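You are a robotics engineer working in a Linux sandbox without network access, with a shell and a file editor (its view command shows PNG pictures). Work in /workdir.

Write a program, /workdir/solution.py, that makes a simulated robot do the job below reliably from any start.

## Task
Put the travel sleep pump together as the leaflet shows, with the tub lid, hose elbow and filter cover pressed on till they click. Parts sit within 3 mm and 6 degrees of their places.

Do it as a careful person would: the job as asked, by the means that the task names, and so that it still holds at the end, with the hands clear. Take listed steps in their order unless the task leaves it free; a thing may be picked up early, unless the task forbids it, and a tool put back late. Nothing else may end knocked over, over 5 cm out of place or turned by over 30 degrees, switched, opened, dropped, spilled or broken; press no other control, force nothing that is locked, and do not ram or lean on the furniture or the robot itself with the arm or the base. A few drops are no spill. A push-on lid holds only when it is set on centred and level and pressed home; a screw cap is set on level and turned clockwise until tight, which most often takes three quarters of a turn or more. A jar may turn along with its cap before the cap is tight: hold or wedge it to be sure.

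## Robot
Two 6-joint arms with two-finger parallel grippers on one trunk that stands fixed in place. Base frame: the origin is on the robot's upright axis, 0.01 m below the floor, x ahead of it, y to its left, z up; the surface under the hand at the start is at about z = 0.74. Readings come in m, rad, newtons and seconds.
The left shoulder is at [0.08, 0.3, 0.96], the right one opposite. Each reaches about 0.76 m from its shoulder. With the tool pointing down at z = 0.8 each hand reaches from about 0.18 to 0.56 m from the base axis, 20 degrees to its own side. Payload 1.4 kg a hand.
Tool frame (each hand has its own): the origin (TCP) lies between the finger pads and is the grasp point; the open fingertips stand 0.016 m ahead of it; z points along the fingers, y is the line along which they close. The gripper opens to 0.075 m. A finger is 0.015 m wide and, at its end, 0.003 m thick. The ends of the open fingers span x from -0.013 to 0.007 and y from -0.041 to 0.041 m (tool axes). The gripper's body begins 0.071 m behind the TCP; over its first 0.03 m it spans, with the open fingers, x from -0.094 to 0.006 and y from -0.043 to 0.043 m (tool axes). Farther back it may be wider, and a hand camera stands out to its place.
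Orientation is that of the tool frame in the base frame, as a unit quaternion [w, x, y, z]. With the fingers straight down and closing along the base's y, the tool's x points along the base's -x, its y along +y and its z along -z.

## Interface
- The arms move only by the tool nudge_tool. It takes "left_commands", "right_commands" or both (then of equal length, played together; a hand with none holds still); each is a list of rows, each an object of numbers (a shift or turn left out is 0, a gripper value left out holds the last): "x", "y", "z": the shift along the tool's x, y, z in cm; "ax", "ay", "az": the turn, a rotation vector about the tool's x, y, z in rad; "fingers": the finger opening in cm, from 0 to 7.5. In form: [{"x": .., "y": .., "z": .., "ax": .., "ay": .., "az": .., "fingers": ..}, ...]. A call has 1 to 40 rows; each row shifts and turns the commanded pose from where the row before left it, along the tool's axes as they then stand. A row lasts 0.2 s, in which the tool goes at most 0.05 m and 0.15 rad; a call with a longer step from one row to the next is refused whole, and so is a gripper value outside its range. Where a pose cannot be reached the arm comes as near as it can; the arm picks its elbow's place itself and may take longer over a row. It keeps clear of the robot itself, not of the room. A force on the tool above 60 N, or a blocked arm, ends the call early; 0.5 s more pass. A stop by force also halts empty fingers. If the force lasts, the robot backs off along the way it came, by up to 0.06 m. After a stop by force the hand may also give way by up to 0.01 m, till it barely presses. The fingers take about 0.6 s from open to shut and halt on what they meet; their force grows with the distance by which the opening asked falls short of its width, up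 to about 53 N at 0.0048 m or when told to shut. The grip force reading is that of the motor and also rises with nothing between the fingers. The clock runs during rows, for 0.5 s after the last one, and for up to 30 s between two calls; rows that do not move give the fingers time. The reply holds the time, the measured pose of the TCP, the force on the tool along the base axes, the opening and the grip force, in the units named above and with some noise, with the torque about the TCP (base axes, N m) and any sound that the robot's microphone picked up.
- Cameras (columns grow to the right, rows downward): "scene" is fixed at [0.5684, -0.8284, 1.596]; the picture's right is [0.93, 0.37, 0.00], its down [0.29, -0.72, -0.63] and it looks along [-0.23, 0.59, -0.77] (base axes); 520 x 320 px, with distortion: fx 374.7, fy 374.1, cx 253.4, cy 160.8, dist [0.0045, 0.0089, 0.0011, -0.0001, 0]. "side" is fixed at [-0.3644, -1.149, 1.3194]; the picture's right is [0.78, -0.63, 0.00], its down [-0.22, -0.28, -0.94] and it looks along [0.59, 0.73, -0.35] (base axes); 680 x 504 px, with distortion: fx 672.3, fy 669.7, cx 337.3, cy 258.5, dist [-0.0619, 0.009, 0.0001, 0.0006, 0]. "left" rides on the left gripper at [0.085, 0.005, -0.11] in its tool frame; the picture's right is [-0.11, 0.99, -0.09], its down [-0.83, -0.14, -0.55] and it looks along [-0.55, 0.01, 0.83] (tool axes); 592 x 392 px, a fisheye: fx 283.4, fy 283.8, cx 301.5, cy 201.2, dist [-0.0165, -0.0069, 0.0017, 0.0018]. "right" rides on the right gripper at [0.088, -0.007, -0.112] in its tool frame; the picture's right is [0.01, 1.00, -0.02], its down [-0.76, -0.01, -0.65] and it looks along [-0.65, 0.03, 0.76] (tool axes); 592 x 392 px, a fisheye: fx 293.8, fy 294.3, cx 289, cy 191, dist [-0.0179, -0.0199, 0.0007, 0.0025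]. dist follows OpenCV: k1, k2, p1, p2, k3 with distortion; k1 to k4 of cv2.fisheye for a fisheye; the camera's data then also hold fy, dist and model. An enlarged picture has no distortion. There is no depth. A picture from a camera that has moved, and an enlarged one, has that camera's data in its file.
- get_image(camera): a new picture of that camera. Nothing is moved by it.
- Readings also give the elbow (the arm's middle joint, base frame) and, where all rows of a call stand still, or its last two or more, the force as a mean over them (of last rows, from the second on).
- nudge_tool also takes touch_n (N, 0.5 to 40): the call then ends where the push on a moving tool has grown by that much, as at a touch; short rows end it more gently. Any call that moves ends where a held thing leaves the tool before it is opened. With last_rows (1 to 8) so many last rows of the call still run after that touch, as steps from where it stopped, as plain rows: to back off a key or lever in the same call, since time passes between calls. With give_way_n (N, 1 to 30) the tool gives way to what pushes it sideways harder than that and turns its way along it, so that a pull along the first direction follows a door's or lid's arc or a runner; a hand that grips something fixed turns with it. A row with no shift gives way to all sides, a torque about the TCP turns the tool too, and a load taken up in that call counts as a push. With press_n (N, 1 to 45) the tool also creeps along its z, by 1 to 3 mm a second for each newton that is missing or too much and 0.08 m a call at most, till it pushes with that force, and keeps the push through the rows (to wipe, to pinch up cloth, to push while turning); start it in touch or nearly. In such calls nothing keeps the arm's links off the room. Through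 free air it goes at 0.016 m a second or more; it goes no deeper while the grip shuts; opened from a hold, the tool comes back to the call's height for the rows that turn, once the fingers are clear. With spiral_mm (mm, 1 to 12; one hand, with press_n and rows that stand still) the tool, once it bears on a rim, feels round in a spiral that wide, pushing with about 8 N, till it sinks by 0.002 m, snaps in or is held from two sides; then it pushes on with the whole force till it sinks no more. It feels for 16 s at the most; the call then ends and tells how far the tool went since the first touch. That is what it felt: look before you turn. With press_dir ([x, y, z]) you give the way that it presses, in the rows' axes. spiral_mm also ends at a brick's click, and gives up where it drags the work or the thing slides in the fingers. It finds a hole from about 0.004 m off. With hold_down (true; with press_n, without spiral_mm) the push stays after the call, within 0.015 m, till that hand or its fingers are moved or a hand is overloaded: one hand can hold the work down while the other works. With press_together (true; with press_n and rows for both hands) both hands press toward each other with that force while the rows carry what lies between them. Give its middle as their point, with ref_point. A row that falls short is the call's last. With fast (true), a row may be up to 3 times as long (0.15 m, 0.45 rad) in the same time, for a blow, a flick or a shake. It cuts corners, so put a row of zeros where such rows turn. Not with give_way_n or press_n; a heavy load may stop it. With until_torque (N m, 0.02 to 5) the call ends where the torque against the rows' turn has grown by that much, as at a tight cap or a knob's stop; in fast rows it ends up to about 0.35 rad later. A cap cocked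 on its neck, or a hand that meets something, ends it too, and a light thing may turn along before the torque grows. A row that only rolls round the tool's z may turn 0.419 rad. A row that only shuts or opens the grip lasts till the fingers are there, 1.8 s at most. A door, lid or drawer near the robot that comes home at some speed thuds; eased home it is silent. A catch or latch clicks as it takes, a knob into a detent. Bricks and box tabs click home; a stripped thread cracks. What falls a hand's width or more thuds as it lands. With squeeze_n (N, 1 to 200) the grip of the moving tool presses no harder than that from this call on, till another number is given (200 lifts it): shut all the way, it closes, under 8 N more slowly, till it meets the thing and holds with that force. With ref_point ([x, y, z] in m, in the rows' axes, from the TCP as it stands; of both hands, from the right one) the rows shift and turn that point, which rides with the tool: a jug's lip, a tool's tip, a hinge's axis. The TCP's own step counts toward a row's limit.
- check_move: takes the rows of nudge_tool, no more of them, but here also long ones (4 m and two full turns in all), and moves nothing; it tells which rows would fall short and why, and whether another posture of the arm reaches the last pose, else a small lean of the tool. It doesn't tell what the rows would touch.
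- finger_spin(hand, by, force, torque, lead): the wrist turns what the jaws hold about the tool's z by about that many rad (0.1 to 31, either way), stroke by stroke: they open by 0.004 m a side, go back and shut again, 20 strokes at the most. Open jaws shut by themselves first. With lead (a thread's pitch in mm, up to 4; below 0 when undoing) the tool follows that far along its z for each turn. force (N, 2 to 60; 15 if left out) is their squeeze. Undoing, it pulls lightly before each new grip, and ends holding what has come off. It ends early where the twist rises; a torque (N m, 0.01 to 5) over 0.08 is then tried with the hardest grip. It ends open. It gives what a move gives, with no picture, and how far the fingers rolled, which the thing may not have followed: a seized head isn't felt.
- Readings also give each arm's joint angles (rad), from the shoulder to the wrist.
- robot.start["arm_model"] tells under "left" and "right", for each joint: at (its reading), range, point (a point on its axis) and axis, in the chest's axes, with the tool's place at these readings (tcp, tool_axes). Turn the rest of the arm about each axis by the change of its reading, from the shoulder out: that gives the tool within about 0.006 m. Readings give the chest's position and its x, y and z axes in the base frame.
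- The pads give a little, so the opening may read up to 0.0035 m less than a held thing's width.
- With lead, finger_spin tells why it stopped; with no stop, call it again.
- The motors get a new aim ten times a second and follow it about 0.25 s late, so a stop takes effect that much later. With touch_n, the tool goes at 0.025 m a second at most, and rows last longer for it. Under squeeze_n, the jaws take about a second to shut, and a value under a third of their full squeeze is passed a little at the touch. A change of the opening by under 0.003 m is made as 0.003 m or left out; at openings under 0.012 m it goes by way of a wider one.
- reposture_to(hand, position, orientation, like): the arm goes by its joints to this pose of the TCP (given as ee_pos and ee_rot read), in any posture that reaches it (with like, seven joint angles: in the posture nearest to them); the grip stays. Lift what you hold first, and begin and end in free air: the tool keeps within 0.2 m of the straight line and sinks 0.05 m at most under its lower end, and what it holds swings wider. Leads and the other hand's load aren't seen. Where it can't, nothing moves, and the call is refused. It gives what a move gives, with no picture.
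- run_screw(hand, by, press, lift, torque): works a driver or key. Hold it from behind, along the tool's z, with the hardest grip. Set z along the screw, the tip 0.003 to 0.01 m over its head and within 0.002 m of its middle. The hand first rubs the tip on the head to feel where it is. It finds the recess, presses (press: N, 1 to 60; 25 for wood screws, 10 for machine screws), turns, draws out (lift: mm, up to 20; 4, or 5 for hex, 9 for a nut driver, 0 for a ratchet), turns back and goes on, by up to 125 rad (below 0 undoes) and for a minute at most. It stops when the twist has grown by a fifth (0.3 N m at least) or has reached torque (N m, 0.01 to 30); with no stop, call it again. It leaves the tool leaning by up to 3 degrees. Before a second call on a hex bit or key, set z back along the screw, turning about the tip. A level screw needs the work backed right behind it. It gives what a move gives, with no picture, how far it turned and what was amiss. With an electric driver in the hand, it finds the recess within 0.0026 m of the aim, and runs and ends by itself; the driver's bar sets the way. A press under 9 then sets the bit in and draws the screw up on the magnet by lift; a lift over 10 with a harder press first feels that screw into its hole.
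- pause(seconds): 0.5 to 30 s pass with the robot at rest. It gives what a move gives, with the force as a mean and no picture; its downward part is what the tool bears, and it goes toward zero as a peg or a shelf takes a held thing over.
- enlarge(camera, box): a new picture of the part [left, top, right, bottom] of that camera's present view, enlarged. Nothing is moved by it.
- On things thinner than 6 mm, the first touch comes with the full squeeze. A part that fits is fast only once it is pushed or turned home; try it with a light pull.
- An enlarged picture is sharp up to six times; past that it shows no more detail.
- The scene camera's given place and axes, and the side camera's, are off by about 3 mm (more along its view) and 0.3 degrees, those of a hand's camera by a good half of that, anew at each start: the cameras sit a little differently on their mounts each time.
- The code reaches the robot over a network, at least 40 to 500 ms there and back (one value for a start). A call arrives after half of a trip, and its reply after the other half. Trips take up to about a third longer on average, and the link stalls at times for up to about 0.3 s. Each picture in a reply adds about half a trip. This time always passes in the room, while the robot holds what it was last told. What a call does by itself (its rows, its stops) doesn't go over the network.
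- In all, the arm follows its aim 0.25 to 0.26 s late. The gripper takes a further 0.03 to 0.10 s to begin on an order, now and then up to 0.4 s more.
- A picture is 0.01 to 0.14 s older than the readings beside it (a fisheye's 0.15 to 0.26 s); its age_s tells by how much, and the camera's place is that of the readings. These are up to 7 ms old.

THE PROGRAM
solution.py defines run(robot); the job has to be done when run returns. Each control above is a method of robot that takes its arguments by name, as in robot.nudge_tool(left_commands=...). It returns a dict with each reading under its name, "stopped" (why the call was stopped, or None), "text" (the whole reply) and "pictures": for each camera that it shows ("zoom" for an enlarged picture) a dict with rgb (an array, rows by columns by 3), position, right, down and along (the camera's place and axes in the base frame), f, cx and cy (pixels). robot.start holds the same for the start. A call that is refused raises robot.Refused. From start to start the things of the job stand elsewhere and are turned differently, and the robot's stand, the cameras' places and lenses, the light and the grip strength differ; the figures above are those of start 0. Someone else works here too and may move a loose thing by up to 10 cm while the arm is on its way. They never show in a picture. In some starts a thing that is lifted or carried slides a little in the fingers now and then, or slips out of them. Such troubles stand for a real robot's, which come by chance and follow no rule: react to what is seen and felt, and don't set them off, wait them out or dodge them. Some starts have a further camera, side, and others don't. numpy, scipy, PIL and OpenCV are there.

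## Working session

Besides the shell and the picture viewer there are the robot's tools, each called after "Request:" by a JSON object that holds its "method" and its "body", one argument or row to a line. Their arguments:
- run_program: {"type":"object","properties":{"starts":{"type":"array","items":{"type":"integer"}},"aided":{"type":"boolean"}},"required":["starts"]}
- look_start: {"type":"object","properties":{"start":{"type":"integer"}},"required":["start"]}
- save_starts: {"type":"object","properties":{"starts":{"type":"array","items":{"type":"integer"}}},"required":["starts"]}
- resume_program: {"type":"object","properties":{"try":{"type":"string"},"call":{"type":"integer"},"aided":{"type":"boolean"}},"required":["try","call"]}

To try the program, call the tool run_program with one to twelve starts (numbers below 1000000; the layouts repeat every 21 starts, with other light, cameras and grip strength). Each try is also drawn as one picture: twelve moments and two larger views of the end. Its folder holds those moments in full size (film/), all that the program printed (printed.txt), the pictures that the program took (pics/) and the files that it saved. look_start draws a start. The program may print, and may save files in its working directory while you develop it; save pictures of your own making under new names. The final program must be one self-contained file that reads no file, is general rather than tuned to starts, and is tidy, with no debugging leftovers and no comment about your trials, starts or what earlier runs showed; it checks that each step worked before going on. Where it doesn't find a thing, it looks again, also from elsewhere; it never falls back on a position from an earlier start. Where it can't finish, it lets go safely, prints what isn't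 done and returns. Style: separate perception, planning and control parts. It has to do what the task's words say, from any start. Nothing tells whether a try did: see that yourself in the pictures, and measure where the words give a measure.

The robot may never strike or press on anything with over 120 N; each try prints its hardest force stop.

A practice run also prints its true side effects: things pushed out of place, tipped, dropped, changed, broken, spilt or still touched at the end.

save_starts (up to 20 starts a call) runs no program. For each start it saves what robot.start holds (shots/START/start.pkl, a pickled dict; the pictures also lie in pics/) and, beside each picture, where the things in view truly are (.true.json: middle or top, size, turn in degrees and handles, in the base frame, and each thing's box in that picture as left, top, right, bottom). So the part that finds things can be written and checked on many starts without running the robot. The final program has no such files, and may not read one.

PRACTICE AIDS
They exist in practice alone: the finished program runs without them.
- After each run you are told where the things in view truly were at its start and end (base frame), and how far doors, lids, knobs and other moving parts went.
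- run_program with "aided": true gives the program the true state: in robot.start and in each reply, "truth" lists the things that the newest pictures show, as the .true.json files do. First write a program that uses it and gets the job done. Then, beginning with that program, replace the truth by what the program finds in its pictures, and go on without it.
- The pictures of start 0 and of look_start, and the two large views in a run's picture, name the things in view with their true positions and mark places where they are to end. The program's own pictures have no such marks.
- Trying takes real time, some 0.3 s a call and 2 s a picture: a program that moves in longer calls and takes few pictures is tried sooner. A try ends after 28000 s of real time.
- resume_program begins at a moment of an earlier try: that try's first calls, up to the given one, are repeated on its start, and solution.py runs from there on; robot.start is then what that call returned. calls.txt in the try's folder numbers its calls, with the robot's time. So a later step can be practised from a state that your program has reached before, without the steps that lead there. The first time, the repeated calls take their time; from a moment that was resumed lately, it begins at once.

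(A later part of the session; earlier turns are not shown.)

View /workdir/view/a.png

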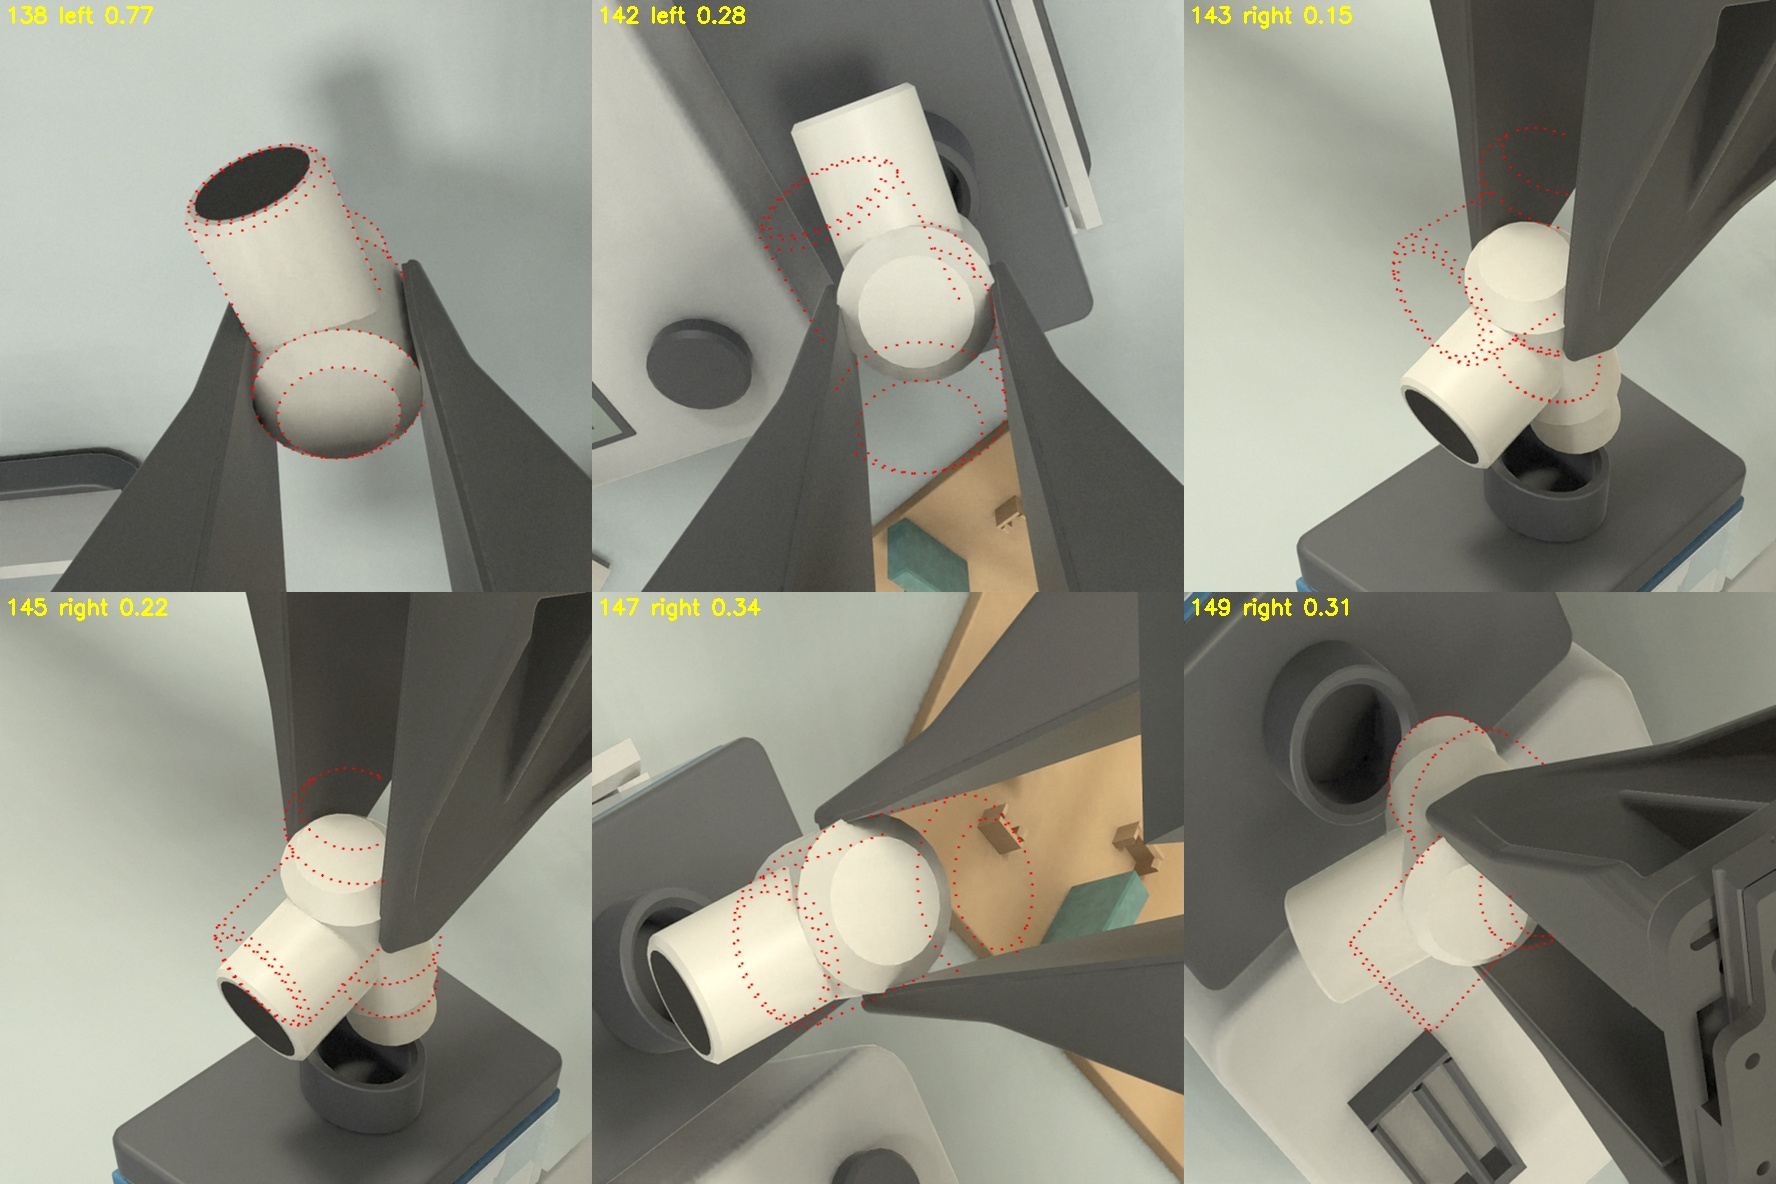

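```bash
cd /workdir && cat src/i_search.py
```

```text
from h_eyes import *  # build: drop

DIRECTIONS = 8
ON_BOARD, ON_PUMP = 9 * MM, 88 * MM                 # about how high above the table a loose part may lie
MOVED = spread([0.08, 0.08, 0], [0, 0, 3 * DEG])    # what someone else may do to a thing


def colour_mask(picture, bounds):
    return cv2.inRange(picture.colours(), *np.array(bounds, float)) // 255


def edge_maps(picture, shape, tolerance):
    """For each direction, how much it looks as if an edge of the shape ran within `tolerance` pixels."""
    (along_x, along_y), floor = picture.slopes(0.5 * tolerance)
    xx, yy, xy = (np.einsum("ijk,ijk->ij", *pair) for pair in ((along_x, along_x), (along_y, along_y), (along_x, along_y)))
    power, angle = xx + yy, np.arctan2(2 * xy, xx - yy)
    strength = power / (power + 4 * (floor * shape.contrast) ** 2) * (power > 0.6 * cv2.dilate(power, None))
    disc = cv2.getStructuringElement(cv2.MORPH_ELLIPSE, (2 * round(0.7 * tolerance) + 1,) * 2)
    maps = np.dstack([cv2.dilate(strength * np.maximum(np.cos(angle - 2 * math.pi * step / DIRECTIONS), 0) ** 2, disc)
                      for step in range(DIRECTIONS)])
    maps = cv2.GaussianBlur(maps, (0, 0), 0.4 * tolerance)
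    clutter = cv2.GaussianBlur(maps.mean(axis=2), (0, 0), 2 * tolerance)[..., None]
    coloured = cv2.dilate(colour_mask(picture, shape.colour), disc, iterations=2)[..., None]
    return ((maps - 0.5 * clutter + 0.3) * (0.3 + 0.7 * coloured) * 190).clip(0, 255).astype(np.uint8)


def headings(shape, rotation, height, span=(0, 2 * math.pi)):
    """Poses over the origin in which a resting shape is tried."""
    count = math.ceil((span[1] - span[0]) * shape.radius / (2.4 * search_grain(shape)))
    return poses(height * UP, turns(2, np.linspace(*span, count, endpoint=False)) @ rotation)


def search_grain(shape):
    return max(2 * MM, shape.radius / 28)


def match_tile(picture, maps, bodies, centre, count):
    """For each body, how well its contour meets edges when it is shifted to each point of a square grid."""
    grain = search_grain(bodies[0].shape)
    contours = [Contour(picture, body.at(shifted(body.pose, centre)), NO_BLOCKS, 70, cropped=False) for body in bodies]
    cells = [np.round((contour.points - centre) / grain).astype(int) for contour in contours]
    low, high = np.vstack(cells).min(axis=0), np.vstack(cells).max(axis=0)
    z, x, y = np.mgrid[low[2]:high[2] + 1, low[0] - count:high[0] + count + 1, low[1] - count:high[1] + count + 1]
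    pixels = np.round(picture.project(np.stack([x, y, z], axis=-1) * grain + centre)).astype(int)
    columns, rows = np.moveaxis(np.clip(pixels, -1, picture.size), -1, 0)
    unseen = np.pad(maps, ((0, 1), (0, 1), (0, 0)), constant_values=80)
    windows = np.lib.stride_tricks.sliding_window_view(np.moveaxis(unseen[rows, columns], -1, 0).copy(),
                                                       (2 * count + 1,) * 2, axis=(2, 3))
    for contour, cell in zip(contours, cells):
        directions = np.round(np.arctan2(*contour.normals.T[::-1]) * DIRECTIONS / math.pi).astype(int) % DIRECTIONS
        x, y, z = (cell - low).T
        slimness = max(0.3 - np.linalg.eigvalsh(contour.normals.T @ contour.normals)[0] / len(cell), 0)
        yield windows[directions, z, x, y].sum(axis=0, dtype=np.uint16) / (190 * len(cell)) - slimness


def likely_places(picture, bodies, area, blocks, wanted):
    """The few level shifts of the bodies, into the area (two corners), that best meet the edges: (score, body)."""
    shape, eye = bodies[0].shape, picture.pose[:3, 3]
    grain, level = search_grain(shape), np.mean([body.pivot()[2] for body in bodies])
    distance = np.linalg.norm([*np.mean(area, axis=0), level] - eye)
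    maps = edge_maps(picture, shape, max(grain * picture.focal[0] / distance, 1))
    extent = np.ptp(area, axis=0)
    tiles = np.ceil(extent / (0.35 * distance)).astype(int)
    count = math.ceil((extent / tiles).max() / grain / 2)
    found = []
    for tile in np.ndindex(*tiles):
        centre = np.append(area[0] + extent * np.add(tile, 0.5) / tiles, 0)
        if unit(centre + level * UP - eye) @ picture.pose[:3, 2] > 0.35:
            for body, scores in zip(bodies, match_tile(picture, maps, bodies, centre, count)):
                peaks = np.argwhere(scores == cv2.dilate(scores, np.ones((9, 9))))
                found += [(scores[tuple(peak)], body.at(shifted(body.pose, centre + np.append(peak - count, 0) * grain)))
                          for peak in peaks[np.argsort(-scores[tuple(peaks.T)])[:2]]]
    places = []
    for score, body in sorted(found, key=lambda entry: -entry[0]):
        if len(places) == wanted or score < 0.5:
            break
        if (not any(alike(body, other) for _, other in places) and has_room(body, blocks)
                and hidden(eye, body.points(), blocks).mean() < 0.6):
            places.append((score, body))
    return places


def has_room(body, blocks):
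    """Whether a body can be where it is without lying in something else."""
    foot = body.pose[None, :3, 3] + 3 * MM * UP
    return np.mean(block_distances(blocks, body.points()) < -3.5 * MM) < 0.2 and block_distances(blocks, foot)[0] > 0


def alike(first, second):
    distance, angle = gap(first.pose, second.pose)
    return distance < 4 * search_grain(first.shape) and angle < 20 * DEG


def doubt_of_place(picture, body, tilt):
    """How far a body that was matched in one picture may be from the truth."""
    grain, sight = search_grain(body.shape), np.pad(body.pivot() - picture.pose[:3, 3], (0, 3))
    return spread(grain, [tilt, tilt, 1.5 * grain / body.shape.radius]) + np.outer(sight, sight) * 0.025 ** 2


def colour_share(picture, fit):
    """How much of a fitted contour has the shape's own colour beside it."""
    contour, mask = fit.evidence.contours[0], colour_mask(picture, fit.body.shape.colour)
    beside = contour.normals * np.maximum(1.5 * MM * contour.zoom, 2.5)[:, None]
    return cv2.remap(mask, np.float32([contour.pixels + beside, contour.pixels - beside]), None,
                     cv2.INTER_NEAREST).max(axis=0).mean()


def square(middle, half):
    return np.array([np.subtract(middle[:2], half), np.add(middle[:2], half)])


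def level_points(area, height):
    """A grid over an area at one height."""
    return np.array([(x, y, height) for x, y in itertools.product(*np.linspace(*area, 7).T)])


class View:
    """Pictures of a piece of the table from one place: one of the whole and one of each quarter."""

    def __init__(self, eyes, camera, area, quarters=True):
        areas, half = [area], np.ptp(area, axis=0) / 4
        if quarters:
            areas += [square(area.mean(axis=0) + half * corner, half) for corner in itertools.product((1, -1), (1, -1))]
        height = eyes.world.table_height() + 25 * MM
        self.shots = [(eyes.close_up(camera, level_points(piece, height), 30 * MM), piece) for piece in areas]

    def shots_for(self, shape):
        return self.shots[:1] if shape.radius > 0.1 else self.shots[1:]

    def pictures_of(self, body):
        def outside(shot):
            return np.max((shot[1] - body.pivot()[:2]) * [[1], [-1]])

        shot = min(self.shots_for(body.shape), key=outside)
        return [shot[0]] if outside(shot) < body.shape.radius / 2 else []


class Claim:
    """A guess at where a thing is, refined by one picture after another. Each that should show it has a vote."""

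    CAMERA_DOUBT = spread(2.5 * MM, 0.4 * DEG)

    def __init__(self, name, body, doubt, pictures, blocks):
        self.name, self.body, self.pictures, self.votes = name, body, pictures, []
        for picture in pictures:
            screens = np.vstack([blocks, picture.screens])
            if sum(self.votes) < 0 or len(Contour(picture, self.body, screens, 50).points) < 18:
                continue
            both = doubt + self.CAMERA_DOUBT
            fit = Fit([(picture, self.body, screens)], both, count=160)
            self.votes.append(fit.shown and min(fit.support - 0.5, 2 * fit.all_round) * math.sqrt(fit.shown)
                              - 0.5 * max(0.65 - colour_share(picture, fit), 0))
            if self.votes[-1] > 0:
                share = doubt @ np.linalg.inv(both)
                doubt = doubt - share @ (both - np.linalg.inv(fit.information + np.linalg.inv(both))) @ share.T
                self.body = self.body.moved(share @ fit.vector)

    def weight(self):
        """What the votes come to; one picture alone proves nothing."""
        return sum(self.votes) * (sum(vote > 0.03 for vote in self.votes) >= 2)


class Finder:
    """Finds things whose place is not known."""

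    TABLE_HEIGHT = 0.74

    def __init__(self, world, eyes):
        self.world, self.eyes = world, eyes

    def _adopt_pump(self, picture, seen):
        """Brings the belief into line with the pump as it was seen; it may have been moved since it was seen last."""
        world, noise = self.world, spread(1 * MM, 0.3 * DEG)
        for _ in range(2):
            body, eye = world.body(PUMP), world.cameras[picture.camera].pose()
            local = inverse(picture.pose) @ seen.pose
            target = body.at(eye @ pose(local[:3, 3] * body.scale / seen.scale, local[:3, :3]))
            motion = [*target.pivot() - body.pivot(), *turn_vector(target.pose[:3, :3] @ body.pose[:3, :3].T)]
            rates = world.seen_rates(PUMP, picture.camera)
            stayed, moved = (surprise(motion, world.doubt(rates) + noise + extra) for extra in (0, MOVED))
            if moved > MOST_SURPRISE:
                return False
            if stayed > moved + 12:
                world.loosen(PUMP, MOVED)
            world.learn(rates, motion, noise / 9, keep_doubt=True)
        return self.eyes.measure(picture, PUMP, spread(1.5 * MM, 0.7 * DEG))

    def _stances(self, name, any_face, level):
        """The poses over the origin in which a thing may rest."""
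        shape, table = SHAPES[name], self.world.table_height()
        part = next((part for part in PARTS if part.name == name), None)
        if part is None:
            return headings(shape, np.eye(3), table, (-0.7, 0.7) if name == LEAFLET else (0, 2 * math.pi))
        stances = []
        for rotation, height, steadiness in part.rests:
            if any_face or rotation[2, 2] > 0.9 or rotation[2, 2] > -0.5 and part.topples and steadiness > 0.35:
                repeats = np.sum(rotation[2] @ part.symmetries[:, :3, :3] @ rotation[2] > 0.9)
                stances += list(headings(shape, rotation, table + level + height, (0, 2 * math.pi / repeats)))
        return stances

    def _claims(self, name, views, stances, blocks):
        bodies = [Body(SHAPES[name], self.world.size_of(name), frame) for frame in stances]
        places = [(score, body, picture, view) for view in views for picture, area in view.shots_for(SHAPES[name])
                  for score, body in likely_places(picture, bodies, area, np.vstack([blocks, picture.screens]), 4)]
        claims = []
        for _, body, picture, view in sorted(places, key=lambda place: -place[0])[:20]:
            if not any(claim.weight() > 0.5 and alike(claim.body, body) for claim in claims):
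                doubt = doubt_of_place(picture, body, (0.5 if name in STANDING_FLAT else 5) * DEG)
                others = [each for other in views if other is not view for each in other.pictures_of(body)]
                claims.append(Claim(name, body, doubt, [picture, *others], blocks))
        return claims

    def find(self, names, views, any_face=False, level=ON_BOARD):
        """Places one of these things, which look alike, where the views agree best; tells whether they do."""
        world = self.world
        blocks = np.vstack([world.body(name).blocks() for name in world.things])
        claims = (self._claims(name, views, self._stances(name, any_face, level), blocks) for name in names)
        best = max(itertools.chain(*claims), key=Claim.weight, default=None)
        if best is None or best.weight() < 0.28:
            return False
        if best.name in BOARDS:
            best = max((Claim(name, Body(SHAPES[name], world.scale, best.body.pose @ level_pose((0, 0, 0), heading)),
                              spread(MM, 0.3 * DEG), best.pictures, blocks)
                        for name in names for heading in (0, math.pi)), key=Claim.weight)
        if best.name in STANDING_FLAT:
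            world.put(best.name, level_pose((*best.body.pose[:2, 3], world.table_height()), heading_of(best.body.pose)),
                      spread([3 * MM, 3 * MM, MM], [0.1 * DEG, 0.1 * DEG, DEG]))
        else:
            world.put(best.name, best.body.pose, spread(3 * MM, 2 * DEG))
        return True

    def find_pump(self, picture, area):
        """Finds the pump with a camera whose own pose may be far off, and so learns that pose."""
        world, shape = self.world, SHAPES[PUMP]
        known = PUMP in world.things
        table = world.table_height() if known else self.TABLE_HEIGHT
        span = heading_of(world.body(PUMP).pose) + np.array([-0.15, 0.2]) if known else (0, 2 * math.pi)
        frames = np.vstack([headings(shape, np.eye(3), table + share * (picture.pose[2, 3] - table), span)
                            for share in (-0.1, -0.05, 0, 0.05, 0.1)])
        blocks, tilt = self.eyes.blocks(PUMP), (3 if picture.camera in HANDS else 0.5) * DEG
        fits = [Fit([(picture, body, blocks)], doubt_of_place(picture, body, tilt))
                for _, body in likely_places(picture, [Body(shape, world.scale, frame) for frame in frames], area, blocks, 5)]
        fit = max((fit for fit in fits if fit.shown > 0.3 and fit.support > 0.6),
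                  key=lambda fit: fit.support + 0.1 * fit.shown, default=None)
        if fit is None:
            return False
        if not known:
            world.put(PUMP, level_pose((*fit.body.pose[:2, 3], table), heading_of(fit.body.pose)),
                      spread([0.1, 0.1, 0.015], [0.05 * DEG, 0.05 * DEG, 20 * DEG]))
        return self._adopt_pump(picture, fit.body)
```

```bash
cd /workdir && cat runs/042_start135/printed.txt; grep -n "== step\|## " runs/042_start135/trace.txt | sed -n '/hose elbow/,/HOME hose/p' | cut -c1-120
```

```text
The pump is put together.
! [232] the fingers did not get to the tub seal; push seal 0.0; elbox2; push elbo 0.0; push elbo 0.0; push elbo 0.0; push elbo 0.0; coarx2; push coar 0.0; covex2; ! [790] the filter cover is not where it was
cpu 177 mem 394 calls 873
345:== step hose elbow call 356 cpu 90
346:## route elbo R45(50,-40)5.0+R26(21,21)1.9 short 0.0 tcp [ 6.5  9.7 39.5]
377:== step hose elbow call 386 cpu 105
378:## route elbo R26(24,23)1.8 short 0.0 tcp [ 0.4 -1.5 34.4]
433:== step hose elbow call 440 cpu 110
441:## misfit [0.4 -0.7 -0.5|-0.1 0.1 5.5] p-0.5
448:## misfit [0.2 -0.6 0.0|0.4 -0.6 5.6] p0.3
474:## misfit [0.0 0.0 0.0|0.0 0.0 0.0] p0.0
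475:## push elbo 0.0
476:== step hose elbow call 478 cpu 111
482:## misfit [0.4 -0.4 -0.4|0.0 0.0 5.1] p-0.3
488:## misfit [0.5 -0.4 0.9|0.0 -0.1 6.0] p0.9
498:## misfit [0.5 -0.4 0.9|0.0 -0.2 6.0] p1.0
516:## misfit [0.0 0.0 0.0|-0.0 -0.0 0.0] p0.0
517:## push elbo 0.0
518:== step hose elbow call 514 cpu 112
524:## misfit [0.2 -0.6 -0.2|0.1 0.0 5.1] p-0.2
530:## misfit [0.4 -0.7 0.4|0.1 -0.1 6.0] p0.5
558:## misfit [0.0 -0.0 0.0|0.0 0.0 -0.0] p0.0
559:## push elbo 0.0
560:== step hose elbow call 551 cpu 112
566:## misfit [0.2 -0.5 -0.2|0.2 0.1 5.0] p-0.1
572:## misfit [0.2 -0.7 -0.7|-0.1 -0.1 6.1] p-0.6
580:## misfit [0.3 -0.7 -0.6|-0.1 -0.1 6.1] p-0.6
600:## misfit [0.0 0.0 0.0|-0.0 0.0 -0.0] p0.0
601:## push elbo 0.0
602:== step hose elbow call 587 cpu 113
610:## misfit [-0.2 -0.5 -0.3|0.3 0.0 5.0] p-0.2
611:## HOME hose elbow
```

```bash
cd /workdir && sed -n 378,442p runs/042_start135/trace.txt | cut -c1-130; sed -n '/^class Part/,$p' src/e_things.py
```

```text
## route elbo R26(24,23)1.8 short 0.0 tcp [ 0.4 -1.5 34.4]
t645 l travel<stand_by z160.4 e(1 2 1) F(-0 -0 1) o75.0 
t647 r set_fingers<pick z84.9 e(-1 -1 -1) F(1 1 -1) o75.0 
t653 r travel<pick z81.0 e(-1 1 -1) F(-1 -0 1) o75.0 
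  fit112 right hose elbow sup 0.80 shown 0.66 [0.5 0.2 -1.0|-0.5 -0.4 -0.1] r0.21 c0.40 
  fit113 scene hose elbow sup 0.72 shown 0.64 [0.5 -2.2 0.2|-0.4 -0.3 -0.3] r0.11 c0.86 
t657 r set_fingers<pick z80.6 e(-0 1 -1) F(1 -0 2) o47.0 
t659 r settle<pick z62.6 e(-0 0 1) F(-0 -1 1) o47.0 
  fit114 right hose elbow sup 0.81 shown 0.66 [-0.5 0.2 -0.3|0.0 -0.0 0.1] r0.21 c0.26 
  fit115 scene hose elbow sup 0.70 shown 0.55 [-0.2 -0.7 0.5|-0.2 -0.3 0.4] r0.14 c0.50 
t662 r settle<pick z39.2 e(-1 0 0) F(-0 -1 2) o47.0 
t664 r settle<pick z35.0 e(-2 0 0) F(-1 -2 2) o47.0 
t665 r settle<pick z35.0 e(-2 1 0) F(0 -2 2) o47.0 
t666 r settle<pick z34.7 e(-2 1 -0) F(1 1 0) o47.0 
t669 r set_fingers<pick z35.2 e(-0 0 0) F(1 1 0) o24.5 
t672 r rise<pick z78.3 e(-1 -0 -2) F(-0 -0 -3) o24.5 
  fit116 right hose elbow sup 0.68 shown 0.57 [2.0 2.2 0.4|-0.4 0.0 1.0] r0.16 c0.40 
  fit117 scene hose elbow sup 0.70 shown 0.31 [0.0 -1.1 -0.3|-0.6 0.1 0.1] r0.10 c0.61 
t676 r travel<_lead_in z157.0 e(-1 1 2) F(-0 -0 2) o24.5 seat[-1.5 -1.6 34.7|-0.1 0.4 0.4]
  fit118 right pump sup 0.81 shown 0.63 [2.2 -0.6 -0.3|0.0 -0.1 -0.2] r0.23 c1.00 
  fit119 left pump sup 0.80 shown 0.52 [-1.7 1.7 -1.3|-0.1 0.7 0.3] r0.15 c1.00 
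  fit120 scene pump sup 0.76 shown 0.48 [-0.9 0.1 0.4|-0.0 0.0 -0.0] r0.16 c1.00 
  fit121 right hose elbow sup 0.72 shown 0.57 [0.3 0.1 -0.2|0.2 -0.1 0.6] r0.19 c0.30 
  fit122 left hose elbow sup 0.69 shown 0.47 [0.3 1.0 0.2|-0.8 1.4 3.5] r0.15 c0.98 
  fit123 scene hose elbow sup 0.55 shown 0.35 [-0.2 1.1 -0.4|-0.6 -0.8 -0.1] r-0.05 c1.00 
t681 r _lead_in<place z154.3 e(-2 1 -0) F(1 2 2) o24.5 seat[-0.6 -2.3 32.0|-0.4 -0.1 0.6]
t683 r settle<_lead_in z140.6 e(-2 1 0) F(2 2 1) o24.5 seat[-0.4 -0.9 18.3|-0.2 0.2 0.0]
  fit124 right pump sup 0.80 shown 0.64 [0.7 0.0 0.4|-0.0 0.0 -0.0] r0.25 c1.00 
  fit125 left pump sup 0.80 shown 0.51 [-0.0 0.0 -0.1|-0.0 0.0 -0.1] r0.15 c1.00 
  fit126 scene pump sup 0.75 shown 0.46 [-0.3 -0.1 0.3|0.0 0.1 0.0] r0.16 c1.00 
  fit127 right hose elbow sup 0.74 shown 0.57 [0.1 0.2 -0.0|0.4 -0.4 0.5] r0.23 c0.18 
  fit128 left hose elbow sup 0.72 shown 0.42 [-0.2 0.6 0.6|-0.0 -0.0 0.9] r0.08 c0.97 
  fit129 scene hose elbow sup 0.67 shown 0.34 [-0.0 0.1 -0.8|0.2 -0.1 -0.6] r0.12 c0.89 
t687 r settle<_lead_in z138.2 e(-1 1 0) F(3 4 1) o24.5 seat[-0.6 0.6 16.0|0.1 -0.1 0.0]
t689 r settle<_lead_in z137.9 e(-1 2 0) F(2 1 0) o24.5 seat[-0.8 0.1 15.7|0.1 -0.1 0.0]
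t690 r settle<_lead_in z136.4 e(-1 1 -2) F(4 5 0) o24.5 seat[0.8 -0.6 14.1|-0.1 -0.2 0.0]
t691 r settle<_lead_in z136.4 e(-1 0 -2) F(5 4 0) o24.5 seat[0.8 -0.6 14.1|-0.1 -0.2 0.0]
t692 r settle<_lead_in z136.9 e(-1 -1 -3) F(5 4 -0) o24.5 seat[1.4 0.4 14.6|-0.0 -0.1 -0.1]
t694 r settle<_lead_in z137.7 e(-0 -1 -2) F(-1 -1 -1) o24.5 seat[0.5 0.5 15.4|0.1 0.1 -0.1]
t695 r lower<_lead_in z136.8 e(-1 -1 -0) F(3 2 0) o24.5 seat[0.5 0.1 14.5|0.1 0.1 -0.1]
t696 r lower<_lead_in z133.7 e(-1 -1 -1) F(2 2 1) o24.5 seat[0.4 -0.4 11.4|0.1 0.1 0.0]
t698 r lower<_lead_in z133.1 e(-0 0 1) F(-3 -2 0) o24.5 seat[-1.5 0.4 10.9|0.1 0.1 0.0]
t699 r lower<_lead_in z131.2 e(-1 0 2) F(3 2 5) o24.5 seat[-0.5 -0.6 8.9|-0.1 0.0 0.0]
t700 r lower<_lead_in z128.0 e(-1 0 1) F(1 1 2) o24.5 seat[0.1 -0.3 5.7|-0.0 -0.1 -0.1]
t702 r lower<_lead_in z123.8 e(-1 0 -1) F(2 1 2) o24.5 seat[0.2 -0.8 1.5|-0.1 -0.1 -0.1]
t703 r lower<_lead_in z122.9 e(-1 0 0) F(-2 -1 1) o24.5 seat[-0.1 0.0 0.6|-0.0 -0.0 -0.1]
t704 r lower<_lead_in z122.2 e(-1 0 1) F(1 2 4) o24.5 seat[0.2 0.1 -0.1|-0.0 0.1 -0.1]
t707 r press<place z120.4 e(9 6 9) F(2 2 12) o24.5 seat[0.4 -0.9 -1.9|-0.2 0.0 0.0]
t708 r press<place z119.9 e(7 4 10) F(2 1 14) o24.5 seat[-0.1 -1.3 -2.4|-0.3 -0.0 0.1]
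t709 r press<place z119.0 e(8 3 14) F(0 0 16) o24.5 seat[0.3 -1.4 -3.3|-0.5 -0.0 0.0]
t712 r press<place z116.4 e(14 6 18) F(-0 0 21) o24.5 seat[0.8 -1.7 -5.9|-0.6 -0.0 0.3] heard: snap
t714 r press<place z121.9 e(-1 -0 -1) F(-6 -4 -3) o24.5 seat[0.7 -0.1 -0.4|-0.1 0.0 0.1]
t715 r rest<let_go z121.8 e(-0 0 -0) F(2 1 0) o24.5 seat[0.7 -0.2 -0.5|-0.1 0.0 0.1]
t717 r set_fingers<let_go z121.7 e(-0 0 -0) F(0 0 0) o31.5 
t719 r rise<let_go z164.4 e(0 -0 -2) F(-1 -0 -2) o31.5 
== step hose elbow call 440 cpu 110
t721 r set_fingers<inspect z166.5 e(0 1 -0) F(-3 -2 -2) o75.0 
  fit130 left pump sup 0.81 shown 0.51 [-0.0 0.1 -0.0|-0.1 -0.0 -0.1] r0.15 c1.00 
  fit131 right pump sup 0.81 shown 0.63 [0.5 0.3 0.1|-0.0 0.0 0.1] r0.24 c1.00 
  fit132 scene pump sup 0.78 shown 0.48 [-0.3 -0.1 0.3|0.1 0.0 0.1] r0.19 c1.00 
  fit133 left hose elbow sup 0.82 shown 0.50 [-0.9 2.4 0.7|0.3 -0.0 5.0] r0.32 c1.00 
  fit134 right hose elbow sup 0.82 shown 0.55 [-0.2 -0.3 0.0|-0.1 -0.0 1.2] r0.24 c0.36 
  fit135 scene hose elbow sup 0.80 shown 0.45 [0.0 -0.4 0.5|-0.4 -0.0 0.0] r0.25 c1.00 
## misfit [0.4 -0.7 -0.5|-0.1 0.1 5.5] p-0.5
t729 l travel<view z350.3 e(-0 1 -2) F(1 -2 2) o75.0 
class Part:
    """A part and how it goes onto the pump; lengths are given in millimetres.

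    seat: where its origin ends up on the pump. heights: how far above that it may first touch something,
    is within its guides, and may be let go. pushes: (spot, finger opening) for pushing it home.
    flips: the axes about which half a turn leaves it as it was. twist: a turn about the upright with
    which it enters more easily. square: it looks the same when it stands on its side."""

    def __init__(self, name, shape, seat, heights, grips, pushes, fit=LOOSE, flips=(2,), squeeze=25, twist=0.0,
                 square=False):
        self.name, self.shape, self.grips, self.squeeze, self.twist = name, shape, grips, squeeze, twist
        self.tight, self.clicks = fit != LOOSE, fit == CLICKS
        self.seat = np.array(seat) * MM
        self.lead, self.guided, self.short = np.array(heights) * MM
        self.hover = max(self.lead + 20 * MM, OVER_PUMP - self.seat[2])
        self.pushes = [(np.array(spot) * MM, opening * MM) for spot, opening in pushes]
        self.symmetries = np.array([np.eye(4)] + [pose(shape.middle, turns(axis, math.pi)) @ pose(-shape.middle)
                                                  for axis in flips])
        self.quarter_turn = pose(shape.middle, turns(1, math.pi / 2 * square)) @ pose(-shape.middle)
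        self.rests = resting_poses(shape, np.vstack([self.symmetries, self.symmetries @ self.quarter_turn]))
        self.topples = any(rotation[2, 2] > 0.9 and steadiness < 0.4 for rotation, _, steadiness in self.rests)


def rim_grips(half, thickness, height, half_height):
    """Grips on each of a frame's four sides."""
    grips = []
    for side in (1, -1):
        grips += [Grip((side * (half[0] - thickness / 2), 0, height), SIDEWAYS, thickness, (30, half_height)),
                  Grip((0, side * (half[1] - thickness / 2), height), np.eye(3), thickness, (18, half_height))]
    return grips


def slab_grips(half, height, edge_penalty):
    middle = (0, 0, height / 2)
    return [Grip(middle, np.eye(3), 2 * half[1], (half[0] - 1, height / 2 - 1)),
            Grip(middle, SIDEWAYS, 2 * half[0], (half[1] - 1, height / 2 - 1), edge_penalty)] * 2 + [
            Grip(middle, FRONT, height, (half[0] / 2, half[1] - 1), edge_penalty)]


def elbow_grips():
    grips = [Grip((0, 10.25, 31), np.eye(3), 47.5, (0, 10))] * 3
    grips += [Grip((0, 0, 29), turns(2, angle * DEG), 27, (0, 13)) for angle in range(45, 136, 15)]
    return grips + [Grip((0, 24, 31), turns(1, angle * DEG) @ FRONT, 22, (0, 8), 0.5) for angle in (0, 90)]


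PUMP, LEAFLET = "pump", "leaflet"
PARTS = [
    Part("water tub", tub_shape(), (66, 0, 16), (24, 18, 6),
         [Grip((0, 0, 48), SIDEWAYS, 58, (30, 12)), *rim_grips((29, 56), 3, 48, 12)],
         [((27.5, 0, 60), 0)]),
    Part("baffle", slab_shape((25.5, 1.75), 51, 0.8, GREY), (66, 0, 20), (56, 30, 22), slab_grips((25.6, 1.75), 51, 0.5),
         [((0, 0, 51), 0)], flips=(0, 1, 2), squeeze=45, twist=30 * DEG, square=True),
    Part("tub seal", seal_shape(), (66, 0, 72.3), (4, 4.5, 3), rim_grips((29, 56), 7, 6.5, 2.5),
         [((0, 0, 9), 49), ((0, 52.5, 8), 0)]),
    Part("tub lid", lid_shape(), (66, 0, 77.5), (5, 4.5, 1),
         [Grip((0, 0, 10.5), SIDEWAYS, 58, (20, 4.5))] * 4
         + [Grip((0, 0, 23), turns(2, angle * DEG), 30, (0, 7), 0.3) for angle in range(0, 180, 15)],
         [((0, 0, 16.2), 40)], CLICKS),
    Part("hose elbow", elbow_shape(), (66, 0, 93.7), (14, 10, 3), elbow_grips(),
         [((0, 0, 46), 0)], CLICKS, flips=()),
    Part("pleated filter", pleated_shape(), (-45, 24.1, 82), (12, 11, 6), slab_grips((22, 3), 30, 0),
         [((0, 0, 30), 0)], TIGHT, flips=(0, 1, 2)),
    Part("coarse filter", slab_shape((22, 5.5), 30, 1, GREEN), (-45, 37.4, 82), (12, 11, 6), slab_grips((22, 5.5), 30, 0),
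         [((0, 0, 30), 0)], TIGHT, flips=(0, 1, 2)),
    Part("filter cover", cover_shape(), (-45, 32, 82.6), (30, 8, 5),
         [Grip((0, 0, 17), np.eye(3), 36, (27, 16)), Grip((0, 0, 17), SIDEWAYS, 58, (16, 16), 0.1)],
         [((0, 0, 34), 0)], CLICKS),
]
BOARDS = {
    "tub board": board_shape([((48, 32), (37, 4), 20, 0), ((48, 100), (37, 4), 20, 0),
                              ((-48, -26), (37, 4), 16, 0), ((-48, -96), (37, 4), 16, 0),
                              ((-75, 70), (3, 6), 22, 0), ((-24, 70), (3, 6), 22, 0)]),
    "filter board": board_shape([((45, 60), (16, 16), 18, 16), ((23, -30), (3, 10), 18, 0), ((67, -30), (3, 10), 18, 0),
                                 ((23, -88), (3, 7), 18, 0), ((67, -88), (3, 7), 18, 0)]),
}
SHAPES = {PUMP: pump_shape(), LEAFLET: leaflet_shape(), **BOARDS, **{part.name: part.shape for part in PARTS}}
STANDING_FLAT = (PUMP, LEAFLET, *BOARDS)

# The hand in its tool frame, in millimetres. A section is (z, least x, most x, least y, most y); for
# a finger, y counts outward from its pad.
FINGER = [(16, -6, 6.5, 0, 3), (-13, -27, 7, 0, 8), (-40, -48, 7, 0, 18), (-57, -75, 7, 0, 24),
          (-64, -100, 7, 0, 26), (-80, -100, 7, 0, 26)]
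FINGER_GRAIN = (5, 10, 16, 20, 28)
PALM = [(-66, -97, 7, -45, 45), (-101, -97, 7, -45, 45)]
WRIST = [(-101, -74, -14, -30, 30), (-198, -74, -14, -30, 30)]
ARM_LINKS = [[(0, -45, 45, -45, 45), (300, -45, 45, -45, 45)], [(-40, -90, 40, -40, 40), (270, -40, 35, -40, 40)],
             [(-35, -95, 35, -36, 36), (100, -95, 35, -32, 32)]]
WIDEST = 75 * MM
TIP_CORNERS = np.array([[-5.5, 0, 16], [6, 0, 16]]) * MM


def fingertip_shape(opening):
    """The outline of both fingertips as the hand's own camera sees it."""
    outline_points = np.array([(6.3, 13.2, -26.3), (6.1, 7.67, -12.7), (6.6, 2.44, 14.3), (5.6, 1.84, 14.8),
                               (5.6, 0.2, 14.8), (-4.3, 0.05, 14.8), (-16.7, 0.07, 1.7), (-39.7, 1.1, -28.3)])
    outward = np.array([(0, 1, 0), (0, 1, 0), (0, 1, 1), (0, 0, 1), (0, -1, 1), (0, -1, 0), (0, -1, 0)], float)
    shape = Shape()
    for mirror in ((1, 1, 1), (1, -1, 1)):
        shape.line((outline_points + (0, opening / MM / 2, 0)) * mirror, outward * mirror, (1, 0, 0), DARK)
    return shape.finish()


class Loft:
    """The convex block between two sections, as half spaces and as points on its skin."""

    def __init__(self, sections, grain, frame=np.eye(4), side=0):
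        corners = np.array([[[(x, y * (side or 1), z) for y in spans[2:]] for x in spans[:2]]
                            for z, *spans in sections])
        corners = apply(frame, corners * MM)
        self.side = side
        self.planes = []
        for axis, end in itertools.product(range(3), range(2)):
            face = corners.take(end, axis)
            normal = unit(np.cross(face[1, 1] - face[0, 0], face[1, 0] - face[0, 1]))
            normal *= np.sign(normal @ (face.mean(axis=(0, 1)) - corners.mean(axis=(0, 1, 2))))
            self.planes.append([*normal, (face @ normal).max()])
        shares = [np.linspace(0, 1, 1 + math.ceil(np.linalg.norm(np.diff(corners, axis=axis), axis=-1).mean()
                                                  / (grain * MM))) for axis in range(3)]
        grid = np.einsum("ai,bj,ck,ijkd->abcd", *[np.column_stack([1 - share, share]) for share in shares], corners)
        skin = np.ones(grid.shape[:3], bool)
        skin[1:-1, 1:-1, 1:-1] = False
        self.points = grid[skin]


class Bulk:
    """The room that an arm takes up, and how far each point of its skin should stay from other things."""

    def __init__(self, mount):
        back = apply(mount, (0, 0, -15 * MM))
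        reach = np.array([-44, 0, -125]) * MM - back
        across = unit(np.cross(reach, UP))
        stalk = pose(back, np.column_stack([across, np.cross(unit(reach), across), unit(reach)]))
        lofts = [Loft(FINGER[index:index + 2], grain, side=side)
                 for side in (1, -1) for index, grain in enumerate(FINGER_GRAIN)]
        lofts += [Loft(PALM, 22), Loft(WRIST, 30), Loft([(-27, -12, 12, -12, 12), (-2, -12, 12, -12, 12)], 13, mount),
                  Loft([(0, -6, 6, -6, 6), (np.linalg.norm(reach) / MM, -6, 6, -6, 6)], 20, stalk)]
        self.links = [Loft(sections, 50) for sections in ARM_LINKS]
        self.planes = np.array([loft.planes for loft in lofts])
        self.plane_travel = self.planes[..., 1:2] * np.array([[[0, 0, 0, loft.side / 2]] for loft in lofts])
        self.points = np.vstack([loft.points for loft in lofts])
        self.point_travel = np.vstack([np.tile([0, loft.side / 2, 0], (len(loft.points), 1)) for loft in lofts])
        spread_out = self.points + self.point_travel * WIDEST
        self.outermost = spread_out[spatial.ConvexHull(spread_out).vertices]
        self.allowance = np.concatenate([MM + 0.04 * np.linalg.norm(self.points - (0, 0, 16 * MM), axis=1),
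                                         np.full(sum(len(link.points) for link in self.links[1:]), 15 * MM)])

    def skin(self, tools, links, openings):
        hand = self.points + self.point_travel * np.reshape(openings, (-1, 1, 1))
        return np.concatenate([apply(tools, hand)] + [apply(links[:, index], self.links[index].points)
                                                      for index in (1, 2)], axis=1)

    def blocks(self, tool, links, opening):
        return np.vstack([carry_planes(tool, self.planes + self.plane_travel * opening),
                          [carry_planes(frame, np.array(link.planes)) for frame, link in zip(links, self.links)]])
```

```bash
cd /workdir && for d in runs/03[1-9]_* runs/04*; do if [ -f $d/trace.txt ]; then n=$(grep -c "travel<put_back" $d/trace.txt); [ $n -gt 0 ] && echo -n "$(basename $d):$n "; fi; done; echo; ls -d runs/03[1-9]_* runs/04* | wc -l; cat runs/042_start77/printed.txt; grep -n "== step\|## " runs/042_start77/trace.txt | sed -n '/filter cover/,$p' | cut -c1-120
```

```text
042_start75:1 
45
The pump is put together.
push seal -0.0; elbox3; elbox2; ! [712] the filter cover does not go into its guides; ! [866] the filter cover does not go into its guides
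cpu 138 mem 391 calls 1001
568:== step filter cover call 548 cpu 125
569:## route cove L38(39,39)2.6 short 0.0 tcp [ 3.   0.  27.3]
734:## ! [712] the filter cover does not go into its guides
739:== step filter cover call 716 cpu 132
740:## route cove L38(-1,50)1.4 short 0.0 tcp [ 4.7 -0.  29.4]
891:## ! [866] the filter cover does not go into its guides
895:== step filter cover call 869 cpu 135
896:## route cove L38(-1,49)1.4 short 0.0 tcp [ 4.4  0.1 28.9]
1021:== step filter cover call 993 cpu 137
1028:## misfit [-0.2 -0.1 -0.5|-0.2 0.1 0.1] p-0.4
1029:## HOME filter cover
```

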